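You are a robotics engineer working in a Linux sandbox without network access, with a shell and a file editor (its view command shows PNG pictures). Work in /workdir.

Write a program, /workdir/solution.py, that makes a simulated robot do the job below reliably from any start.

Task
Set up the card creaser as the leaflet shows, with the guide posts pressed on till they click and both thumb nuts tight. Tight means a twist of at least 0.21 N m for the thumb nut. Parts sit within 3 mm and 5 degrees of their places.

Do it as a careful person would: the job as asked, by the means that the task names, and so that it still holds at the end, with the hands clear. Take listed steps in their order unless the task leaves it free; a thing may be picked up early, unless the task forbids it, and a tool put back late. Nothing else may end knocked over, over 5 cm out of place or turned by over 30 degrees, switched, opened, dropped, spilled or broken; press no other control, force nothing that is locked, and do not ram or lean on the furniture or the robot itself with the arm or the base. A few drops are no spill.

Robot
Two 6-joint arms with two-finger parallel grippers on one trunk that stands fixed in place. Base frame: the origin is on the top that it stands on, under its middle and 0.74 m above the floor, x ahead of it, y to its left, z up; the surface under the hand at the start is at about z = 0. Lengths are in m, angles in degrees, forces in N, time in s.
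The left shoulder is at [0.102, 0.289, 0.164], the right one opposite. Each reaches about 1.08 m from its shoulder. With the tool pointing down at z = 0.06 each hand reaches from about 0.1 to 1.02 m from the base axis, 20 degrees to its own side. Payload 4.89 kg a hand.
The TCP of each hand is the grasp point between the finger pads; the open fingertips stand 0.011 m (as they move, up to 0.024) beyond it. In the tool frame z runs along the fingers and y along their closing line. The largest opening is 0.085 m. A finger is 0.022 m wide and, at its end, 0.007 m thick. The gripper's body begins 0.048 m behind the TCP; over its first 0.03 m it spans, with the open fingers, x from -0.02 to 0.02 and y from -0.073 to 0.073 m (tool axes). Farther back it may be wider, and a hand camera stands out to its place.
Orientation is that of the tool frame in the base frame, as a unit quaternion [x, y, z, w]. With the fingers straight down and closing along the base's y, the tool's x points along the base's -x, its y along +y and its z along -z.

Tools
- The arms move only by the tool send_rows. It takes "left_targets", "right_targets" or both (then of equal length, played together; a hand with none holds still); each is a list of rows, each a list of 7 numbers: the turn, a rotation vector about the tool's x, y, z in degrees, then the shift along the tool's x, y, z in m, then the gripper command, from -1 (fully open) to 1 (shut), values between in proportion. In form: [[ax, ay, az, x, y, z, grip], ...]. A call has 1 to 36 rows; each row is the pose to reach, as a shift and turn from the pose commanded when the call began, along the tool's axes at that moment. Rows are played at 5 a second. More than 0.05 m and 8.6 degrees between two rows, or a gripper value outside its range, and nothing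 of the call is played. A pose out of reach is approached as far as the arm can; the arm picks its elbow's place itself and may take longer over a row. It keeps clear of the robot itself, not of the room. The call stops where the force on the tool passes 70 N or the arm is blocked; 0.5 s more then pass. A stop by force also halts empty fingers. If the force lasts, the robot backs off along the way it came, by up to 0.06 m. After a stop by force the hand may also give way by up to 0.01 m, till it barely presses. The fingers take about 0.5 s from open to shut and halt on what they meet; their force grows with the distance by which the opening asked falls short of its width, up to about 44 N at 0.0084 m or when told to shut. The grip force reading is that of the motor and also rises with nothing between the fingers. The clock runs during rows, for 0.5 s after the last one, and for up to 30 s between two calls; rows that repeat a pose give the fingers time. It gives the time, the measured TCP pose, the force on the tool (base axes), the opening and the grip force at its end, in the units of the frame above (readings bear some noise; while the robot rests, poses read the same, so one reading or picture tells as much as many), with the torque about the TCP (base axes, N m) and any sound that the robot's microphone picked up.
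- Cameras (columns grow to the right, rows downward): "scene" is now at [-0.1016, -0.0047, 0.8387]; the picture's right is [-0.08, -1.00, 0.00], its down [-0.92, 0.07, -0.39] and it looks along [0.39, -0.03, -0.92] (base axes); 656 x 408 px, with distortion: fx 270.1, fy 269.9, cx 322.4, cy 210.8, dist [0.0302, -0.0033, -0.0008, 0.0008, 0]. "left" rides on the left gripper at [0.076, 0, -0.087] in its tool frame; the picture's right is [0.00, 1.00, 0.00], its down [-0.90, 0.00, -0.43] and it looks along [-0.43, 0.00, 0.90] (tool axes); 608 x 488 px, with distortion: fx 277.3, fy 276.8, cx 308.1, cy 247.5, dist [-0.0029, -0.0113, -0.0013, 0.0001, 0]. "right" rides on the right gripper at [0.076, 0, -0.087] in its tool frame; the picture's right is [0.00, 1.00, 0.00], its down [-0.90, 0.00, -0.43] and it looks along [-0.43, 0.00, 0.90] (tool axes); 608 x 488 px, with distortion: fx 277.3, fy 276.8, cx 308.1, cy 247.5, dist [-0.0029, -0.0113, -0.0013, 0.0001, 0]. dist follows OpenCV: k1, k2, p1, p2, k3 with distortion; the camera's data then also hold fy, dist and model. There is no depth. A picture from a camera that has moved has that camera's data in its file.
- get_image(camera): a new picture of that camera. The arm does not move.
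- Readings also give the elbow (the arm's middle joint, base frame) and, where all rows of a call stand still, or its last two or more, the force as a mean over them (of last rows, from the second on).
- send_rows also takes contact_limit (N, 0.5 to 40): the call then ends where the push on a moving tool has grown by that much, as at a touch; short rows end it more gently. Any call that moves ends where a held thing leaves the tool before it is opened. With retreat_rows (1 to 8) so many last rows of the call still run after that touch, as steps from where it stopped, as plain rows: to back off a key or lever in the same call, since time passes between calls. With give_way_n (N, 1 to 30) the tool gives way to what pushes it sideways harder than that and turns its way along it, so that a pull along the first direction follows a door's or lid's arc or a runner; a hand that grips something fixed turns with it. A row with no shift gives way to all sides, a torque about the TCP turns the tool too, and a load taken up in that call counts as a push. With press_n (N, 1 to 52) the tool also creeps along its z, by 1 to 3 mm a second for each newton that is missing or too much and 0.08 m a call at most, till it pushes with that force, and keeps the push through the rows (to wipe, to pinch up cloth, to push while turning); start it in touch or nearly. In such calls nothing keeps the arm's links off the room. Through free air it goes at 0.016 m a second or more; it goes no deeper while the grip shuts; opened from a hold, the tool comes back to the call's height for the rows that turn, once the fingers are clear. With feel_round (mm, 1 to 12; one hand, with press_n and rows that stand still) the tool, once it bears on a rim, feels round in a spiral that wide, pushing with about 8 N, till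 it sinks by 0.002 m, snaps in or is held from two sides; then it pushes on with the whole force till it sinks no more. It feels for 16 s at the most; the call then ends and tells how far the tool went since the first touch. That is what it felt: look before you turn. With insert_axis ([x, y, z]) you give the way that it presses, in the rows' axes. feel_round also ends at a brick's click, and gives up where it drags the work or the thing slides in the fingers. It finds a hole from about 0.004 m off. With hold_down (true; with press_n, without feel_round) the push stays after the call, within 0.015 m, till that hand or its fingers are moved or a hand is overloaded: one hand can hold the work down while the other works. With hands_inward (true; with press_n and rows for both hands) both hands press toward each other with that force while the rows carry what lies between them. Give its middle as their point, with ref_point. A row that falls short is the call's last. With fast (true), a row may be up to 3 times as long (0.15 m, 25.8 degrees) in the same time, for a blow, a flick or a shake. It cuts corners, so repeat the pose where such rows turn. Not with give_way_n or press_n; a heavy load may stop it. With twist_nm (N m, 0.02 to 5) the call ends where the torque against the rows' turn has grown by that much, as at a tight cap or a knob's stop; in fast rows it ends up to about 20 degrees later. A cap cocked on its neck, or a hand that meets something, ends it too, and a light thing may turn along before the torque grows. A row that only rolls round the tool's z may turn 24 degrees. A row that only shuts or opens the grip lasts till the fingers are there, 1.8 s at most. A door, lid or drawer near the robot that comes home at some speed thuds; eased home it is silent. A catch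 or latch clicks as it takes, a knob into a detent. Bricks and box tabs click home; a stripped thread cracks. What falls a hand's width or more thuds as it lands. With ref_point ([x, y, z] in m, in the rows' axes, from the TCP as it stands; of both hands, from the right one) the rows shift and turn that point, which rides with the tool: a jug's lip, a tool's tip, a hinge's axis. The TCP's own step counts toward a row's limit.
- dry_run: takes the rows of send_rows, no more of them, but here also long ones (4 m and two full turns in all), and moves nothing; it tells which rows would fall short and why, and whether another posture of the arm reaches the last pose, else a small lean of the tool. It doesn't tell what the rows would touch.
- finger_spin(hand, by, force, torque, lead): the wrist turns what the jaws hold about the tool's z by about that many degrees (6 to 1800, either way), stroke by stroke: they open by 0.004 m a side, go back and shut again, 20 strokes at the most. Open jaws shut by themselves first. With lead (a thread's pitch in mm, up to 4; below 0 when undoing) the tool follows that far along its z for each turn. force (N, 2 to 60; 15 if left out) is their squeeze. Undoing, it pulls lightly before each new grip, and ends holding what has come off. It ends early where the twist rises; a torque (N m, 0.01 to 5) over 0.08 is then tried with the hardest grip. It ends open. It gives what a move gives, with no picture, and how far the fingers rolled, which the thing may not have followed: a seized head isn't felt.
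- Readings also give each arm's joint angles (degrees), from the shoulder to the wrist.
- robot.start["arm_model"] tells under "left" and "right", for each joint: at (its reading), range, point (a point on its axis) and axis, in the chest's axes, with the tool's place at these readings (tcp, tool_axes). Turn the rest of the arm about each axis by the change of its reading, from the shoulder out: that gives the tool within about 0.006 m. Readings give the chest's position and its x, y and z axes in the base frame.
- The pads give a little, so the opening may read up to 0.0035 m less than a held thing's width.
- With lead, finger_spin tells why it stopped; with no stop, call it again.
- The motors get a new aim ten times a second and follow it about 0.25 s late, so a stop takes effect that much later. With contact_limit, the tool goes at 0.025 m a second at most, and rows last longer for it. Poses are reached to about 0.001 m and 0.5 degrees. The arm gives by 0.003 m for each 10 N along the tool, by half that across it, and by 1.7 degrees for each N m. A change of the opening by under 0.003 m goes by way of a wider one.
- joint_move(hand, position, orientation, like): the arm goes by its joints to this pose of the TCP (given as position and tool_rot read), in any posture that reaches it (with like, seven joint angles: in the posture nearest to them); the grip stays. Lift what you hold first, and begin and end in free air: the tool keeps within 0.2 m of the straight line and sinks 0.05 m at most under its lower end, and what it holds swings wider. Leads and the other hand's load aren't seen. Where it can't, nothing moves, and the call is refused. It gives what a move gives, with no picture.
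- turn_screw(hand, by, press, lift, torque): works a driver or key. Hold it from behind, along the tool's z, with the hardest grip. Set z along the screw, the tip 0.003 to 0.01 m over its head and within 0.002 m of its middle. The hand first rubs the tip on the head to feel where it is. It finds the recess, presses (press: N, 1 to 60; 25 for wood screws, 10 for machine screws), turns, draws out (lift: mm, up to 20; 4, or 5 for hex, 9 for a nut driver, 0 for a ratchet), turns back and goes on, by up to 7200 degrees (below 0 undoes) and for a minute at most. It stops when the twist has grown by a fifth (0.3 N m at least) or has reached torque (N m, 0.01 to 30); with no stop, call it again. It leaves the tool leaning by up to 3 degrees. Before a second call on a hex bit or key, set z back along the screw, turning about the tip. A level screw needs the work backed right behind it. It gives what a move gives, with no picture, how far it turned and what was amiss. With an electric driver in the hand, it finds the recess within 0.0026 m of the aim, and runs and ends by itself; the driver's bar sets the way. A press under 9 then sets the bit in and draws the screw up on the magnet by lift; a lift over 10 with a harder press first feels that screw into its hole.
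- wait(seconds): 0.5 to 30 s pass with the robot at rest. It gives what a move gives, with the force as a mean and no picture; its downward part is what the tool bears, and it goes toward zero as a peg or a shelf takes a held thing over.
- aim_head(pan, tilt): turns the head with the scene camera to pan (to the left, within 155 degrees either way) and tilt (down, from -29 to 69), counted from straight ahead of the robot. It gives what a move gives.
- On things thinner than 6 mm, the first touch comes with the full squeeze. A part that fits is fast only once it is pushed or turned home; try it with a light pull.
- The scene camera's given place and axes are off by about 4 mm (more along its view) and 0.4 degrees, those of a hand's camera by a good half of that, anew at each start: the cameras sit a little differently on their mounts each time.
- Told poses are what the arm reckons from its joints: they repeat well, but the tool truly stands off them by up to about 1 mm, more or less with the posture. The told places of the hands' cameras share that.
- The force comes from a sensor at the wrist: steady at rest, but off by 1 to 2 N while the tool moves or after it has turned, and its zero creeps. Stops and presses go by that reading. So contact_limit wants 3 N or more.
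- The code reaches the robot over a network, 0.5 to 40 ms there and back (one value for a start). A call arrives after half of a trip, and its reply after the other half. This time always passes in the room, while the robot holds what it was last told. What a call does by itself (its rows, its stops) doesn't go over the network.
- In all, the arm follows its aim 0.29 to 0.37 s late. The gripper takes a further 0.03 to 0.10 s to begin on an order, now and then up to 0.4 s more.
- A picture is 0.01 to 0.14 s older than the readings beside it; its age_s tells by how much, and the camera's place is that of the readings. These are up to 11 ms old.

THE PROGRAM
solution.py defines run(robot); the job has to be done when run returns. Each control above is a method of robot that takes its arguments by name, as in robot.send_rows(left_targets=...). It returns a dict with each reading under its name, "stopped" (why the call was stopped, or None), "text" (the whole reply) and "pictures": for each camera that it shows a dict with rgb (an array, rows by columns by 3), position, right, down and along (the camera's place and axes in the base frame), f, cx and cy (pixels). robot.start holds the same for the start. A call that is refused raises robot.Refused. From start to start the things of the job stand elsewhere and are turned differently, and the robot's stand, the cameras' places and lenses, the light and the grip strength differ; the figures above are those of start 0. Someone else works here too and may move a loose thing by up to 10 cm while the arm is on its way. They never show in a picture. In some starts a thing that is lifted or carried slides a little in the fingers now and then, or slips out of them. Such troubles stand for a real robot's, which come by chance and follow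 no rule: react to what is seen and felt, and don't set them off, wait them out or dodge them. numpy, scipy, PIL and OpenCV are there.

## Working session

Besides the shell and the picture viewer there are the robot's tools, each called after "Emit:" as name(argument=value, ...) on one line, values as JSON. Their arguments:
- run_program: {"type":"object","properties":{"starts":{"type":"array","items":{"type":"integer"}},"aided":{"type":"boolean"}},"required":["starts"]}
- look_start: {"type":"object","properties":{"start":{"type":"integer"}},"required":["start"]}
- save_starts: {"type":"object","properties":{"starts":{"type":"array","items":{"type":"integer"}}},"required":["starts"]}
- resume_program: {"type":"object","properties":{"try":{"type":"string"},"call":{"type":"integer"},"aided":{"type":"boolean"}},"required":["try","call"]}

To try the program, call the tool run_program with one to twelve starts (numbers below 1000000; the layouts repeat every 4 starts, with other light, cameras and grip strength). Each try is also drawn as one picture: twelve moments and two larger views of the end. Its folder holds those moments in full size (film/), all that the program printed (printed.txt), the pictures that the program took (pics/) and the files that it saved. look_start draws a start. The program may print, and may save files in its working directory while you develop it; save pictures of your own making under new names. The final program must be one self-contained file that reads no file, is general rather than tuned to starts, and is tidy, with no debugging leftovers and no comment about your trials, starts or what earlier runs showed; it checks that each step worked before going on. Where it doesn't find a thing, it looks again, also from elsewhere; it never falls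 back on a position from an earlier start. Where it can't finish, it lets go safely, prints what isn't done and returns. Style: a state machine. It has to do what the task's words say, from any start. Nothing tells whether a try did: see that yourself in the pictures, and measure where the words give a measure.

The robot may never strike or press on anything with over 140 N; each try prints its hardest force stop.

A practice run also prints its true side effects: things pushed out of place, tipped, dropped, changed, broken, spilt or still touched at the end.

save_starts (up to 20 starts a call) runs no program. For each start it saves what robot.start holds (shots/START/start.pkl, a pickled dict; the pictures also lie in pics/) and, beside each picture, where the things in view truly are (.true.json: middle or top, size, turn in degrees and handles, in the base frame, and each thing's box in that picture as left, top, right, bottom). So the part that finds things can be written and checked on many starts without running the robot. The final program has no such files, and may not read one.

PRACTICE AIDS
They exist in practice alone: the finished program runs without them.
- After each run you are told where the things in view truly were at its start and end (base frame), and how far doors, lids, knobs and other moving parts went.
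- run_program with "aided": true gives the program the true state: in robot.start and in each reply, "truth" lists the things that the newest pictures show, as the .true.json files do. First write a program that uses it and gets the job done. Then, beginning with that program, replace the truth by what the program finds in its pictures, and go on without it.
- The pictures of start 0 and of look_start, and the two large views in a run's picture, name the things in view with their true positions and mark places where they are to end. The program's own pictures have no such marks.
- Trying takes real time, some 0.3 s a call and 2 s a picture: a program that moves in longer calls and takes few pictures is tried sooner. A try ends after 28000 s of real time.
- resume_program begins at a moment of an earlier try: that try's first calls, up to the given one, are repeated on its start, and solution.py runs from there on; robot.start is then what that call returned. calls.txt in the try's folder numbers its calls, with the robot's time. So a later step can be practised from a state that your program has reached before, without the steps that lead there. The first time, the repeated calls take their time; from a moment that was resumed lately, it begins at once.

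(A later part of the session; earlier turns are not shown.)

Emit:
run_program(starts=[40,41,42,43,44,45,46,47,48,49])

```text
start 40: the program ran to its end; ended at 560 s after 295 calls; force stops 0; side effects: none; picture: runs/020_start40/film.png
truly, at the start (base frame, m): red spacer middle [0.313, 0.21, 0.019], turned -97.0 degrees; ridged wheel middle [0.114, 0.239, 0.007], turned -68.0 degrees; blue spacer middle [0.338, 0.328, 0.034], turned -90.0 degrees; ridged wheel middle [0.276, 0.272, 0.007], turned -84.0 degrees; yellow spacer middle [0.361, 0.061, 0.009], turned -104.0 degrees; red spacer middle [0.084, -0.046, 0.019], turned -122.0 degrees; grooved wheel middle [0.068, -0.119, 0.007], turned -103.0 degrees; blue spacer middle [0.302, -0.308, 0.034], turned -114.0 degrees; grooved wheel middle [0.216, -0.203, 0.007], turned -121.0 degrees; yellow spacer middle [0.295, -0.111, 0.009], turned -122.0 degrees; card guide middle [0.44, 0.125, 0.023], turned -105.0 degrees; bridge bar middle [0.424, -0.14, 0.006], turned -115.0 degrees; guide post middle [0.199, 0.246, 0.024], turned -89.0 degrees; guide post middle [0.343, -0.232, 0.024], turned -93.0 degrees; thumb nut middle [0.12, -0.213, 0.009], turned -70.0 degrees; leaflet middle [0.646, -0.035, 0.133], turned -93.0 degrees
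truly, at the end (base frame, m): red spacer middle [0.313, 0.21, 0.019], turned -97.0 degrees; ridged wheel middle [0.114, 0.239, 0.007], turned -68.0 degrees; blue spacer middle [0.338, 0.328, 0.034], turned -90.0 degrees; ridged wheel middle [0.276, 0.272, 0.007], turned -84.0 degrees; yellow spacer middle [0.361, 0.061, 0.009], turned -104.0 degrees; red spacer middle [0.084, -0.046, 0.019], turned -122.0 degrees; grooved wheel middle [0.068, -0.119, 0.007], turned -103.0 degrees; blue spacer middle [0.302, -0.308, 0.034], turned -114.0 degrees; grooved wheel middle [0.216, -0.203, 0.007], turned -121.0 degrees; yellow spacer middle [0.295, -0.111, 0.009], turned -122.0 degrees; card guide middle [0.441, 0.008, 0.028], turned -91.0 degrees; bridge bar middle [0.424, -0.14, 0.006], turned -115.0 degrees; guide post middle [0.301, 0.039, 0.038], turned 80.0 degrees; guide post middle [0.301, 0.061, 0.038], turned -97.0 degrees; thumb nut middle [0.12, -0.213, 0.009], turned -70.0 degrees
guide post on the black side: done
guide post on the amber side: done
card guide: the left hand didn't get where it was sent: stopped in row 7 (left hand): the held thing left the tool; the commanded pose is now the measured one
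card guide: it slipped out of the fingers
card guide: the left hand didn't get where it was sent: stopped in row 30 (left hand): the held thing left the tool; the commanded pose is now the measured one
card guide: it slipped out of the fingers
no card guide is to be seen
not done: card guide, red spacer on the amber side, red spacer on the black side, grooved wheel on the black side, ridged wheel on the amber side, blue spacer on the amber side, blue spacer on the black side, grooved wheel on the black side, ridged wheel on the amber side, yellow spacer on the amber side, yellow spacer on the black side, bridge bar, thumb nut on the amber side, thumb nut on the black side

start 41: the program ran to its end; ended at 1137 s after 532 calls; force stops 0; side effects: none; picture: runs/020_start41/film.png
truly, at the start (base frame, m): red spacer middle [0.068, 0.1, 0.019], turned -100.0 degrees; ridged wheel middle [0.104, 0.166, 0.007], turned -80.0 degrees; blue spacer middle [0.381, 0.35, 0.034], turned -64.0 degrees; ridged wheel middle [0.27, 0.277, 0.007], turned -93.0 degrees; yellow spacer middle [0.184, 0.181, 0.009], turned -125.0 degrees; red spacer middle [0.089, -0.028, 0.019], turned -100.0 degrees; grooved wheel middle [0.084, -0.103, 0.007], turned -63.0 degrees; blue spacer middle [0.258, -0.3, 0.034], turned -89.0 degrees; grooved wheel middle [0.352, -0.162, 0.007], turned -90.0 degrees; yellow spacer middle [0.214, -0.148, 0.009], turned -117.0 degrees; card guide middle [0.416, 0.189, 0.023], turned -69.0 degrees; bridge bar middle [0.363, -0.021, 0.006], turned -114.0 degrees; guide post middle [0.321, 0.373, 0.024], turned -60.0 degrees; guide post middle [0.265, -0.199, 0.024], turned -129.0 degrees; thumb nut middle [0.17, -0.295, 0.009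], turned -69.0 degrees; leaflet middle [0.599, 0.123, 0.133], turned -77.0 degrees
truly, at the end (base frame, m): ridged wheel middle [0.245, 0.075, 0.14], turned -170.0 degrees; blue spacer middle [0.245, 0.075, 0.099], turned -76.0 degrees; ridged wheel middle [0.245, 0.075, 0.058], turned 128.0 degrees; yellow spacer middle [0.245, 0.075, 0.156], turned -125.0 degrees; grooved wheel middle [0.245, 0.025, 0.14], turned -63.0 degrees; blue spacer middle [0.245, 0.025, 0.099], turned 75.0 degrees; grooved wheel middle [0.245, 0.024, 0.058], turned -90.0 degrees; yellow spacer middle [0.245, 0.025, 0.156], turned -117.0 degrees; card guide middle [0.189, 0.05, 0.037], turned -90.0 degrees; bridge bar middle [0.245, 0.05, 0.172], turned -90.0 degrees; guide post middle [0.301, 0.06, 0.038], turned -100.0 degrees; thumb nut middle [0.245, 0.075, 0.186], turned 68.0 degrees; thumb nut middle [0.245, 0.025, 0.186], turned 102.0 degrees; leaflet middle [0.599, 0.123, 0.133], turned -77.0 degrees
guide post on the black side: done
guide post on the amber side: done
card guide: done
red spacer on the amber side: done
red spacer on the black side: done
grooved wheel on the black side: done
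ridged wheel on the amber side: done
blue spacer on the amber side: done
blue spacer on the black side: done
grooved wheel on the black side: done
ridged wheel on the amber side: done
yellow spacer on the amber side: done
yellow spacer on the black side: done
bridge bar: done
thumb nut on the amber side: done
thumb nut on the black side: done
thumb nut on the black side: it stands a twist of 0.26 N m
thumb nut on the amber side: it stands a twist of 0.26 N m
the card creaser is set up

start 42: the program ran to its end; ended at 1145 s after 525 calls; force stops 0; side effects: none; picture: runs/020_start42/film.png
truly, at the start (base frame, m): red spacer middle [0.085, 0.085, 0.019], turned -66.0 degrees; ridged wheel middle [0.176, 0.276, 0.007], turned -90.0 degrees; blue spacer middle [0.37, 0.298, 0.034], turned -90.0 degrees; ridged wheel middle [0.264, 0.291, 0.007], turned -92.0 degrees; yellow spacer middle [0.324, 0.198, 0.009], turned -91.0 degrees; red spacer middle [0.065, -0.058, 0.019], turned -115.0 degrees; grooved wheel middle [0.099, -0.135, 0.007], turned -116.0 degrees; blue spacer middle [0.361, -0.195, 0.034], turned -70.0 degrees; grooved wheel middle [0.32, -0.12, 0.007], turned -102.0 degrees; yellow spacer middle [0.239, -0.096, 0.009], turned -88.0 degrees; card guide middle [0.405, 0.119, 0.023], turned -71.0 degrees; bridge bar middle [0.403, -0.04, 0.006], turned -121.0 degrees; guide post middle [0.201, 0.224, 0.024], turned -78.0 degrees; guide post middle [0.294, -0.236, 0.024], turned -67.0 degrees; thumb nut middle [0.2, -0.24, 0.009], turned -95.0 degrees; leaflet middle [0.636, 0.163, 0.133], turned -93.0 degrees
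truly, at the end (base frame, m): ridged wheel middle [0.245, 0.076, 0.14], turned 45.0 degrees; blue spacer middle [0.245, 0.075, 0.099], turned -90.0 degrees; ridged wheel middle [0.245, 0.075, 0.058], turned 127.0 degrees; yellow spacer middle [0.245, 0.075, 0.156], turned -106.0 degrees; grooved wheel middle [0.245, 0.025, 0.058], turned -115.0 degrees; blue spacer middle [0.245, 0.025, 0.099], turned -73.0 degrees; grooved wheel middle [0.245, 0.025, 0.14], turned -103.0 degrees; yellow spacer middle [0.245, 0.025, 0.156], turned -87.0 degrees; card guide middle [0.189, 0.05, 0.037], turned -90.0 degrees; bridge bar middle [0.245, 0.051, 0.172], turned -90.0 degrees; guide post middle [0.301, 0.06, 0.038], turned 98.0 degrees; thumb nut middle [0.245, 0.075, 0.186], turned 83.0 degrees; guide post middle [0.301, 0.039, 0.038], turned -63.0 degrees; thumb nut middle [0.245, 0.025, 0.186], turned 1.0 degrees; leaflet middle [0.636, 0.163, 0.133], turned -93.0 degrees
guide post on the black side: done
guide post on the amber side: done
card guide: done
red spacer on the amber side: done
red spacer on the black side: done
grooved wheel on the black side: done
ridged wheel on the amber side: done
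blue spacer on the amber side: done
blue spacer on the black side: done
grooved wheel on the black side: done
ridged wheel on the amber side: done
yellow spacer on the amber side: done
yellow spacer on the black side: done
bridge bar: done
thumb nut on the amber side: done
thumb nut on the black side: done
thumb nut on the black side: it stands a twist of 0.26 N m
thumb nut on the amber side: it stands a twist of 0.26 N m
the card creaser is set up

start 43: the program ran to its end; ended at 1103 s after 569 calls; force stops 0; side effects: none; picture: runs/020_start43/film.png
truly, at the start (base frame, m): red spacer middle [0.127, 0.088, 0.019], turned -67.0 degrees; ridged wheel middle [0.084, 0.188, 0.007], turned -62.0 degrees; blue spacer middle [0.353, 0.39, 0.034], turned -88.0 degrees; ridged wheel middle [0.2, 0.272, 0.007], turned -118.0 degrees; yellow spacer middle [0.27, 0.175, 0.009], turned -79.0 degrees; red spacer middle [0.116, -0.048, 0.019], turned -86.0 degrees; grooved wheel middle [0.173, -0.207, 0.007], turned -108.0 degrees; blue spacer middle [0.399, -0.277, 0.034], turned -122.0 degrees; grooved wheel middle [0.267, -0.179, 0.007], turned -61.0 degrees; yellow spacer middle [0.283, -0.1, 0.009], turned -75.0 degrees; card guide middle [0.356, 0.157, 0.023], turned -70.0 degrees; bridge bar middle [0.424, -0.034, 0.006], turned -119.0 degrees; guide post middle [0.421, 0.246, 0.024], turned -120.0 degrees; thumb nut middle [0.171, 0.345, 0.009], turned -102.0 degrees; guide post middle [0.35, -0.218, 0.024], turned -93.0 degrees; thumb nut middle [0.106, -0.203, 0.009], turned -104.0 degrees
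truly, at the end (base frame, m): ridged wheel middle [0.245, 0.075, 0.14], turned -167.0 degrees; blue spacer middle [0.245, 0.075, 0.099], turned -88.0 degrees; ridged wheel middle [0.245, 0.075, 0.058], turned 83.0 degrees; yellow spacer middle [0.245, 0.075, 0.156], turned -78.0 degrees; red spacer middle [0.245, 0.025, 0.032], turned -112.0 degrees; grooved wheel middle [0.245, 0.025, 0.14], turned 22.0 degrees; blue spacer middle [0.245, 0.025, 0.099], turned -124.0 degrees; grooved wheel middle [0.245, 0.024, 0.058], turned -66.0 degrees; yellow spacer middle [0.245, 0.025, 0.156], turned -75.0 degrees; card guide middle [0.189, 0.05, 0.037], turned -90.0 degrees; bridge bar middle [0.245, 0.05, 0.172], turned -90.0 degrees; thumb nut middle [0.245, 0.075, 0.186], turned -126.0 degrees; thumb nut middle [0.245, 0.025, 0.186], turned -8.0 degrees
guide post on the black side: done
guide post on the amber side: done
card guide: done
red spacer on the amber side: done
red spacer on the black side: done
grooved wheel on the black side: the left hand didn't get where it was sent: stopped in row 23 (left hand): the held thing left the tool; the commanded pose is now the measured one
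grooved wheel on the black side: it slipped out of the fingers
grooved wheel on the black side: done
ridged wheel on the amber side: done
blue spacer on the amber side: done
blue spacer on the black side: done
grooved wheel on the black side: done
ridged wheel on the amber side: done
yellow spacer on the amber side: done
yellow spacer on the black side: done
bridge bar: done
thumb nut on the amber side: done
thumb nut on the black side: done
thumb nut on the black side: it stands a twist of 0.26 N m
thumb nut on the amber side: it stands a twist of 0.26 N m
the card creaser is set up

start 44: the program ran to its end; ended at 1163 s after 594 calls; force stops 0; side effects: none; picture: runs/020_start44/film.png
truly, at the start (base frame, m): red spacer middle [0.313, 0.21, 0.019], turned -97.0 degrees; ridged wheel middle [0.114, 0.239, 0.007], turned -68.0 degrees; blue spacer middle [0.338, 0.328, 0.034], turned -90.0 degrees; ridged wheel middle [0.276, 0.272, 0.007], turned -84.0 degrees; yellow spacer middle [0.361, 0.061, 0.009], turned -104.0 degrees; red spacer middle [0.084, -0.046, 0.019], turned -122.0 degrees; grooved wheel middle [0.068, -0.119, 0.007], turned -103.0 degrees; blue spacer middle [0.301, -0.308, 0.034], turned -114.0 degrees; grooved wheel middle [0.216, -0.203, 0.007], turned -121.0 degrees; yellow spacer middle [0.295, -0.111, 0.009], turned -122.0 degrees; card guide middle [0.44, 0.124, 0.023], turned -105.0 degrees; bridge bar middle [0.424, -0.14, 0.006], turned -115.0 degrees; guide post middle [0.199, 0.246, 0.024], turned -89.0 degrees; guide post middle [0.343, -0.232, 0.024], turned -93.0 degrees; thumb nut middle [0.12, -0.213, 0.009], turned -70.0 degrees; leaflet middle [0.646, -0.035, 0.133], turned -93.0 degrees
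truly, at the end (base frame, m): ridged wheel middle [0.245, 0.075, 0.14], turned 142.0 degrees; blue spacer middle [0.245, 0.075, 0.099], turned -89.0 degrees; ridged wheel middle [0.245, 0.075, 0.058], turned -33.0 degrees; yellow spacer middle [0.245, 0.075, 0.156], turned -14.0 degrees; grooved wheel middle [0.245, 0.025, 0.14], turned -103.0 degrees; blue spacer middle [0.245, 0.025, 0.099], turned -112.0 degrees; grooved wheel middle [0.245, 0.025, 0.058], turned -126.0 degrees; yellow spacer middle [0.245, 0.025, 0.156], turned -122.0 degrees; card guide middle [0.189, 0.05, 0.037], turned -90.0 degrees; bridge bar middle [0.245, 0.049, 0.172], turned -90.0 degrees; thumb nut middle [0.245, 0.075, 0.186], turned 58.0 degrees; thumb nut middle [0.245, 0.025, 0.186], turned 41.0 degrees
guide post on the black side: it slipped out of the fingers
guide post on the black side: done
guide post on the amber side: done
card guide: done
red spacer on the amber side: done
red spacer on the black side: done
grooved wheel on the black side: done
ridged wheel on the amber side: the right hand didn't get where it was sent: stopped in row 10 (right hand): the held thing left the tool; the commanded pose is now the measured one
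ridged wheel on the amber side: it slipped out of the fingers
ridged wheel on the amber side: done
blue spacer on the amber side: done
blue spacer on the black side: done
grooved wheel on the black side: done
ridged wheel on the amber side: done
yellow spacer on the amber side: done
yellow spacer on the black side: done
bridge bar: done
thumb nut on the amber side: done
thumb nut on the black side: done
thumb nut on the black side: it stands a twist of 0.26 N m
thumb nut on the amber side: it stands a twist of 0.26 N m
the card creaser is set up

start 45: the program ran to its end; ended at 1195 s after 547 calls; force stops 0; side effects: none; picture: runs/020_start45/film.png
truly, at the start (base frame, m): red spacer middle [0.068, 0.1, 0.019], turned -100.0 degrees; ridged wheel middle [0.104, 0.166, 0.007], turned -80.0 degrees; blue spacer middle [0.381, 0.35, 0.034], turned -64.0 degrees; ridged wheel middle [0.27, 0.277, 0.007], turned -93.0 degrees; yellow spacer middle [0.184, 0.181, 0.009], turned -125.0 degrees; red spacer middle [0.089, -0.028, 0.019], turned -100.0 degrees; grooved wheel middle [0.084, -0.103, 0.007], turned -63.0 degrees; blue spacer middle [0.258, -0.3, 0.034], turned -89.0 degrees; grooved wheel middle [0.352, -0.162, 0.007], turned -90.0 degrees; yellow spacer middle [0.214, -0.148, 0.009], turned -117.0 degrees; card guide middle [0.416, 0.189, 0.023], turned -69.0 degrees; bridge bar middle [0.363, -0.021, 0.006], turned -114.0 degrees; guide post middle [0.321, 0.373, 0.024], turned -60.0 degrees; thumb nut middle [0.133, 0.293, 0.009], turned -106.0 degrees; guide post middle [0.265, -0.199, 0.024], turned -129.0 degrees; thumb nut middle [0.17, -0.295, 0.009], turned -69.0 degrees
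truly, at the end (base frame, m): red spacer middle [0.245, 0.075, 0.033], turned -111.0 degrees; ridged wheel middle [0.245, 0.075, 0.14], turned -169.0 degrees; blue spacer middle [0.245, 0.075, 0.099], turned -76.0 degrees; ridged wheel middle [0.245, 0.075, 0.058], turned 131.0 degrees; yellow spacer middle [0.245, 0.075, 0.156], turned -125.0 degrees; red spacer middle [0.245, 0.025, 0.032], turned -180.0 degrees; grooved wheel middle [0.245, 0.024, 0.14], turned -63.0 degrees; blue spacer middle [0.245, 0.025, 0.099], turned 74.0 degrees; grooved wheel middle [0.245, 0.024, 0.058], turned -90.0 degrees; yellow spacer middle [0.245, 0.025, 0.156], turned -117.0 degrees; card guide middle [0.189, 0.05, 0.037], turned -90.0 degrees; bridge bar middle [0.245, 0.05, 0.172], turned -90.0 degrees; thumb nut middle [0.245, 0.075, 0.186], turned 71.0 degrees; guide post middle [0.301, 0.039, 0.038], turned -140.0 degrees; thumb nut middle [0.245, 0.025, 0.186], turned 105.0 degrees; leaflet middle [0.599, 0.123, 0.133], turned -77.0 degrees
guide post on the black side: done
guide post on the amber side: done
card guide: done
red spacer on the amber side: done
red spacer on the black side: done
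grooved wheel on the black side: done
ridged wheel on the amber side: done
blue spacer on the amber side: the left hand didn't get where it was sent: stopped in row 7 (left hand): the held thing left the tool; the commanded pose is now the measured one
blue spacer on the amber side: it slipped out of the fingers
blue spacer on the amber side: done
blue spacer on the black side: done
grooved wheel on the black side: done
ridged wheel on the amber side: done
yellow spacer on the amber side: done
yellow spacer on the black side: done
bridge bar: done
thumb nut on the amber side: done
thumb nut on the black side: done
thumb nut on the black side: it stands a twist of 0.26 N m
thumb nut on the amber side: it stands a twist of 0.26 N m
the card creaser is set up

start 46: the program ran to its end; ended at 1145 s after 653 calls; force stops 0; side effects: none; picture: runs/020_start46/film.png
truly, at the start (base frame, m): red spacer middle [0.085, 0.085, 0.019], turned -66.0 degrees; ridged wheel middle [0.176, 0.276, 0.007], turned -90.0 degrees; blue spacer middle [0.37, 0.298, 0.034], turned -90.0 degrees; ridged wheel middle [0.264, 0.291, 0.007], turned -92.0 degrees; yellow spacer middle [0.324, 0.198, 0.009], turned -91.0 degrees; red spacer middle [0.065, -0.058, 0.019], turned -115.0 degrees; grooved wheel middle [0.099, -0.135, 0.007], turned -116.0 degrees; blue spacer middle [0.362, -0.195, 0.034], turned -70.0 degrees; grooved wheel middle [0.32, -0.12, 0.007], turned -102.0 degrees; yellow spacer middle [0.239, -0.096, 0.009], turned -88.0 degrees; card guide middle [0.405, 0.119, 0.023], turned -71.0 degrees; bridge bar middle [0.403, -0.04, 0.006], turned -121.0 degrees; guide post middle [0.201, 0.224, 0.024], turned -78.0 degrees; guide post middle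 [0.294, -0.236, 0.024], turned -67.0 degrees; thumb nut middle [0.2, -0.24, 0.009], turned -95.0 degrees; leaflet middle [0.636, 0.163, 0.133], turned -93.0 degrees
truly, at the end (base frame, m): ridged wheel middle [0.245, 0.075, 0.14], turned 45.0 degrees; blue spacer middle [0.245, 0.075, 0.099], turned -89.0 degrees; ridged wheel middle [0.245, 0.075, 0.058], turned -21.0 degrees; yellow spacer middle [0.245, 0.075, 0.156], turned -91.0 degrees; red spacer middle [0.245, 0.025, 0.032], turned -163.0 degrees; grooved wheel middle [0.245, 0.025, 0.058], turned -123.0 degrees; blue spacer middle [0.245, 0.025, 0.099], turned -72.0 degrees; grooved wheel middle [0.245, 0.025, 0.14], turned -102.0 degrees; yellow spacer middle [0.245, 0.025, 0.156], turned -88.0 degrees; card guide middle [0.189, 0.05, 0.037], turned -90.0 degrees; bridge bar middle [0.245, 0.05, 0.172], turned -90.0 degrees; thumb nut middle [0.245, 0.075, 0.186], turned 83.0 degrees; thumb nut middle [0.334, -0.575, 0.014], turned 93.0 degrees; leaflet middle [0.636, 0.163, 0.133], turned -93.0 degrees
guide post on the black side: done
guide post on the amber side: done
card guide: done
red spacer on the amber side: done
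red spacer on the black side: done
grooved wheel on the black side: done
ridged wheel on the amber side: the right hand didn't get where it was sent: stopped in row 8 (right hand): the held thing left the tool; the commanded pose is now the measured one
ridged wheel on the amber side: it slipped out of the fingers
ridged wheel on the amber side: the right hand didn't get where it was sent: stopped in row 10 (right hand): the held thing left the tool; the commanded pose is now the measured one
ridged wheel on the amber side: it slipped out of the fingers
ridged wheel on the amber side: done
blue spacer on the amber side: done
blue spacer on the black side: done
grooved wheel on the black side: done
ridged wheel on the amber side: done
yellow spacer on the amber side: done
yellow spacer on the black side: done
bridge bar: done
thumb nut on the amber side: done
thumb nut on the black side: the left hand didn't get where it was sent: stopped in row 7 (left hand): the held thing left the tool; the commanded pose is now the measured one
thumb nut on the black side: it slipped out of the fingers
thumb nut on the black side: it slipped out of the fingers
thumb nut on the black side: no hand can get at it
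no thumb nut is to be seen
not done: thumb nut on the black side

start 47: the program ran to its end; ended at 1143 s after 581 calls; force stops 0; side effects: none; picture: runs/020_start47/film.png
truly, at the start (base frame, m): red spacer middle [0.127, 0.088, 0.019], turned -67.0 degrees; ridged wheel middle [0.084, 0.188, 0.007], turned -62.0 degrees; blue spacer middle [0.353, 0.39, 0.034], turned -88.0 degrees; ridged wheel middle [0.2, 0.272, 0.007], turned -118.0 degrees; yellow spacer middle [0.27, 0.175, 0.009], turned -79.0 degrees; red spacer middle [0.116, -0.048, 0.019], turned -86.0 degrees; grooved wheel middle [0.173, -0.207, 0.007], turned -108.0 degrees; blue spacer middle [0.399, -0.277, 0.034], turned -122.0 degrees; grooved wheel middle [0.267, -0.179, 0.007], turned -61.0 degrees; yellow spacer middle [0.283, -0.1, 0.009], turned -75.0 degrees; card guide middle [0.356, 0.157, 0.023], turned -70.0 degrees; bridge bar middle [0.424, -0.034, 0.006], turned -119.0 degrees; guide post middle [0.421, 0.246, 0.024], turned -120.0 degrees; thumb nut middle [0.171, 0.345, 0.009], turned -102.0 degrees; guide post middle [0.35, -0.218, 0.024], turned -93.0 degrees; thumb nut middle [0.106, -0.203, 0.009], turned -104.0 degrees
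truly, at the end (base frame, m): ridged wheel middle [0.245, 0.075, 0.14], turned -168.0 degrees; blue spacer middle [0.245, 0.075, 0.099], turned -87.0 degrees; ridged wheel middle [0.245, 0.075, 0.058], turned 81.0 degrees; yellow spacer middle [0.245, 0.076, 0.156], turned -76.0 degrees; red spacer middle [0.245, 0.025, 0.032], turned -109.0 degrees; grooved wheel middle [0.245, 0.025, 0.058], turned 6.0 degrees; blue spacer middle [0.245, 0.025, 0.099], turned -123.0 degrees; grooved wheel middle [0.245, 0.025, 0.14], turned -61.0 degrees; yellow spacer middle [0.245, 0.025, 0.156], turned -76.0 degrees; card guide middle [0.189, 0.05, 0.037], turned -90.0 degrees; bridge bar middle [0.245, 0.05, 0.172], turned -90.0 degrees; thumb nut middle [0.245, 0.075, 0.186], turned 38.0 degrees; thumb nut middle [0.245, 0.025, 0.186], turned -6.0 degrees
guide post on the black side: done
guide post on the amber side: done
card guide: done
red spacer on the amber side: done
red spacer on the black side: done
grooved wheel on the black side: done
ridged wheel on the amber side: done
blue spacer on the amber side: done
blue spacer on the black side: done
grooved wheel on the black side: done
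ridged wheel on the amber side: done
yellow spacer on the amber side: done
yellow spacer on the black side: done
bridge bar: done
thumb nut on the amber side: done
thumb nut on the black side: done
thumb nut on the black side: it stands a twist of 0.26 N m
thumb nut on the amber side: it stands a twist of 0.26 N m
the card creaser is set up

start 48: the program ran to its end; ended at 1138 s after 524 calls; force stops 0; side effects: none; picture: runs/020_start48/film.png
truly, at the start (base frame, m): red spacer middle [0.313, 0.21, 0.019], turned -97.0 degrees; ridged wheel middle [0.114, 0.239, 0.007], turned -68.0 degrees; blue spacer middle [0.338, 0.328, 0.034], turned -90.0 degrees; ridged wheel middle [0.276, 0.272, 0.007], turned -84.0 degrees; yellow spacer middle [0.361, 0.061, 0.009], turned -104.0 degrees; red spacer middle [0.084, -0.046, 0.019], turned -122.0 degrees; grooved wheel middle [0.068, -0.119, 0.007], turned -103.0 degrees; blue spacer middle [0.301, -0.308, 0.034], turned -114.0 degrees; grooved wheel middle [0.216, -0.203, 0.007], turned -121.0 degrees; yellow spacer middle [0.295, -0.111, 0.009], turned -122.0 degrees; card guide middle [0.44, 0.124, 0.023], turned -105.0 degrees; bridge bar middle [0.424, -0.14, 0.006], turned -115.0 degrees; guide post middle [0.199, 0.246, 0.024], turned -89.0 degrees; guide post middle [0.343, -0.232, 0.024], turned -93.0 degrees; thumb nut middle [0.12, -0.213, 0.009], turned -70.0 degrees; leaflet middle [0.646, -0.035, 0.133], turned -93.0 degrees
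truly, at the end (base frame, m): ridged wheel middle [0.245, 0.075, 0.14], turned 136.0 degrees; blue spacer middle [0.245, 0.075, 0.099], turned -90.0 degrees; ridged wheel middle [0.245, 0.075, 0.058], turned 145.0 degrees; yellow spacer middle [0.245, 0.075, 0.156], turned -15.0 degrees; grooved wheel middle [0.245, 0.025, 0.14], turned -102.0 degrees; blue spacer middle [0.245, 0.025, 0.099], turned -112.0 degrees; grooved wheel middle [0.245, 0.025, 0.058], turned -128.0 degrees; yellow spacer middle [0.245, 0.025, 0.156], turned -122.0 degrees; card guide middle [0.189, 0.05, 0.037], turned -90.0 degrees; bridge bar middle [0.245, 0.05, 0.172], turned -90.0 degrees; guide post middle [0.301, 0.06, 0.038], turned 131.0 degrees; thumb nut middle [0.245, 0.075, 0.186], turned 64.0 degrees; thumb nut middle [0.245, 0.025, 0.186], turned 40.0 degrees
guide post on the black side: done
guide post on the amber side: done
card guide: done
red spacer on the amber side: done
red spacer on the black side: done
grooved wheel on the black side: done
ridged wheel on the amber side: done
blue spacer on the amber side: done
blue spacer on the black side: done
grooved wheel on the black side: done
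ridged wheel on the amber side: the right hand didn't get where it was sent: stopped in row 11 (right hand): the held thing left the tool; the commanded pose is now the measured one
ridged wheel on the amber side: it slipped out of the fingers
ridged wheel on the amber side: done
yellow spacer on the amber side: done
yellow spacer on the black side: done
bridge bar: done
thumb nut on the amber side: done
thumb nut on the black side: done
thumb nut on the black side: it stands a twist of 0.26 N m
thumb nut on the amber side: it stands a twist of 0.26 N m
the card creaser is set up

start 49: the program ran to its end; ended at 1140 s after 549 calls; force stops 0; side effects: none; picture: runs/020_start49/film.png
truly, at the start (base frame, m): red spacer middle [0.068, 0.1, 0.019], turned -100.0 degrees; ridged wheel middle [0.104, 0.166, 0.007], turned -80.0 degrees; blue spacer middle [0.381, 0.35, 0.034], turned -64.0 degrees; ridged wheel middle [0.27, 0.277, 0.007], turned -93.0 degrees; yellow spacer middle [0.184, 0.181, 0.009], turned -125.0 degrees; red spacer middle [0.089, -0.028, 0.019], turned -100.0 degrees; grooved wheel middle [0.084, -0.103, 0.007], turned -63.0 degrees; blue spacer middle [0.258, -0.3, 0.034], turned -89.0 degrees; grooved wheel middle [0.352, -0.162, 0.007], turned -90.0 degrees; yellow spacer middle [0.214, -0.148, 0.009], turned -117.0 degrees; card guide middle [0.416, 0.189, 0.023], turned -69.0 degrees; bridge bar middle [0.363, -0.021, 0.006], turned -114.0 degrees; guide post middle [0.321, 0.373, 0.024], turned -60.0 degrees; guide post middle [0.265, -0.199, 0.024], turned -129.0 degrees; thumb nut middle [0.17, -0.295, 0.009], turned -69.0 degrees; leaflet middle [0.599, 0.123, 0.133], turned -77.0 degrees
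truly, at the end (base frame, m): ridged wheel middle [0.245, 0.075, 0.14], turned -170.0 degrees; blue spacer middle [0.245, 0.075, 0.099], turned -66.0 degrees; ridged wheel middle [0.245, 0.075, 0.058], turned 128.0 degrees; yellow spacer middle [0.245, 0.075, 0.156], turned -144.0 degrees; grooved wheel middle [0.245, 0.025, 0.14], turned -63.0 degrees; blue spacer middle [0.245, 0.025, 0.099], turned -107.0 degrees; grooved wheel middle [0.245, 0.024, 0.058], turned -96.0 degrees; yellow spacer middle [0.245, 0.025, 0.156], turned -117.0 degrees; card guide middle [0.189, 0.05, 0.037], turned -90.0 degrees; bridge bar middle [0.245, 0.05, 0.172], turned -90.0 degrees; guide post middle [0.301, 0.06, 0.038], turned -95.0 degrees; thumb nut middle [0.245, 0.075, 0.186], turned 65.0 degrees; thumb nut middle [0.245, 0.025, 0.186], turned 101.0 degrees; leaflet middle [0.599, 0.123, 0.133], turned -77.0 degrees
guide post on the black side: done
guide post on the amber side: done
card guide: done
red spacer on the amber side: done
red spacer on the black side: done
grooved wheel on the black side: done
ridged wheel on the amber side: done
blue spacer on the amber side: done
blue spacer on the black side: the left hand didn't get where it was sent: stopped in row 12 (left hand): the held thing left the tool; the commanded pose is now the measured one
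blue spacer on the black side: it slipped out of the fingers
blue spacer on the black side: done
grooved wheel on the black side: done
ridged wheel on the amber side: done
yellow spacer on the amber side: done
yellow spacer on the black side: done
bridge bar: done
thumb nut on the amber side: done
thumb nut on the black side: done
thumb nut on the black side: it stands a twist of 0.26 N m
thumb nut on the amber side: it stands a twist of 0.26 N m
the card creaser is set up
```

```bash
cd /workdir; ls runs/020_start40/pics | wc -l; ls runs/020_start40/pics | tail -4; cat runs/020_start40/pics/$(ls runs/020_start40/pics | grep json | tail -1) | head -c 700; echo; tail -5 runs/020_start40/calls.txt | cut -c1-200
```

```text
106
324_right.json
324_right.png
331_left.json
331_left.png
{"position": [0.1672, -0.1732, 0.336], "right": [0.9449, -0.3273, -0.0012], "down": [-0.295, -0.8533, 0.4298], "along": [-0.1417, -0.4058, -0.9029], "f": 277.3, "cx": 308.1, "cy": 247.5, "fy": 276.8, "dist": [-0.0029, -0.0113, -0.0013, 0.0001, 0], "model": "radial", "age_s": 0.033}
291 547.0 s wait
292 547.0 s get_image
293 551.4 s dry_run
294 555.9 s send_rows
295 560.3 s send_rows
```

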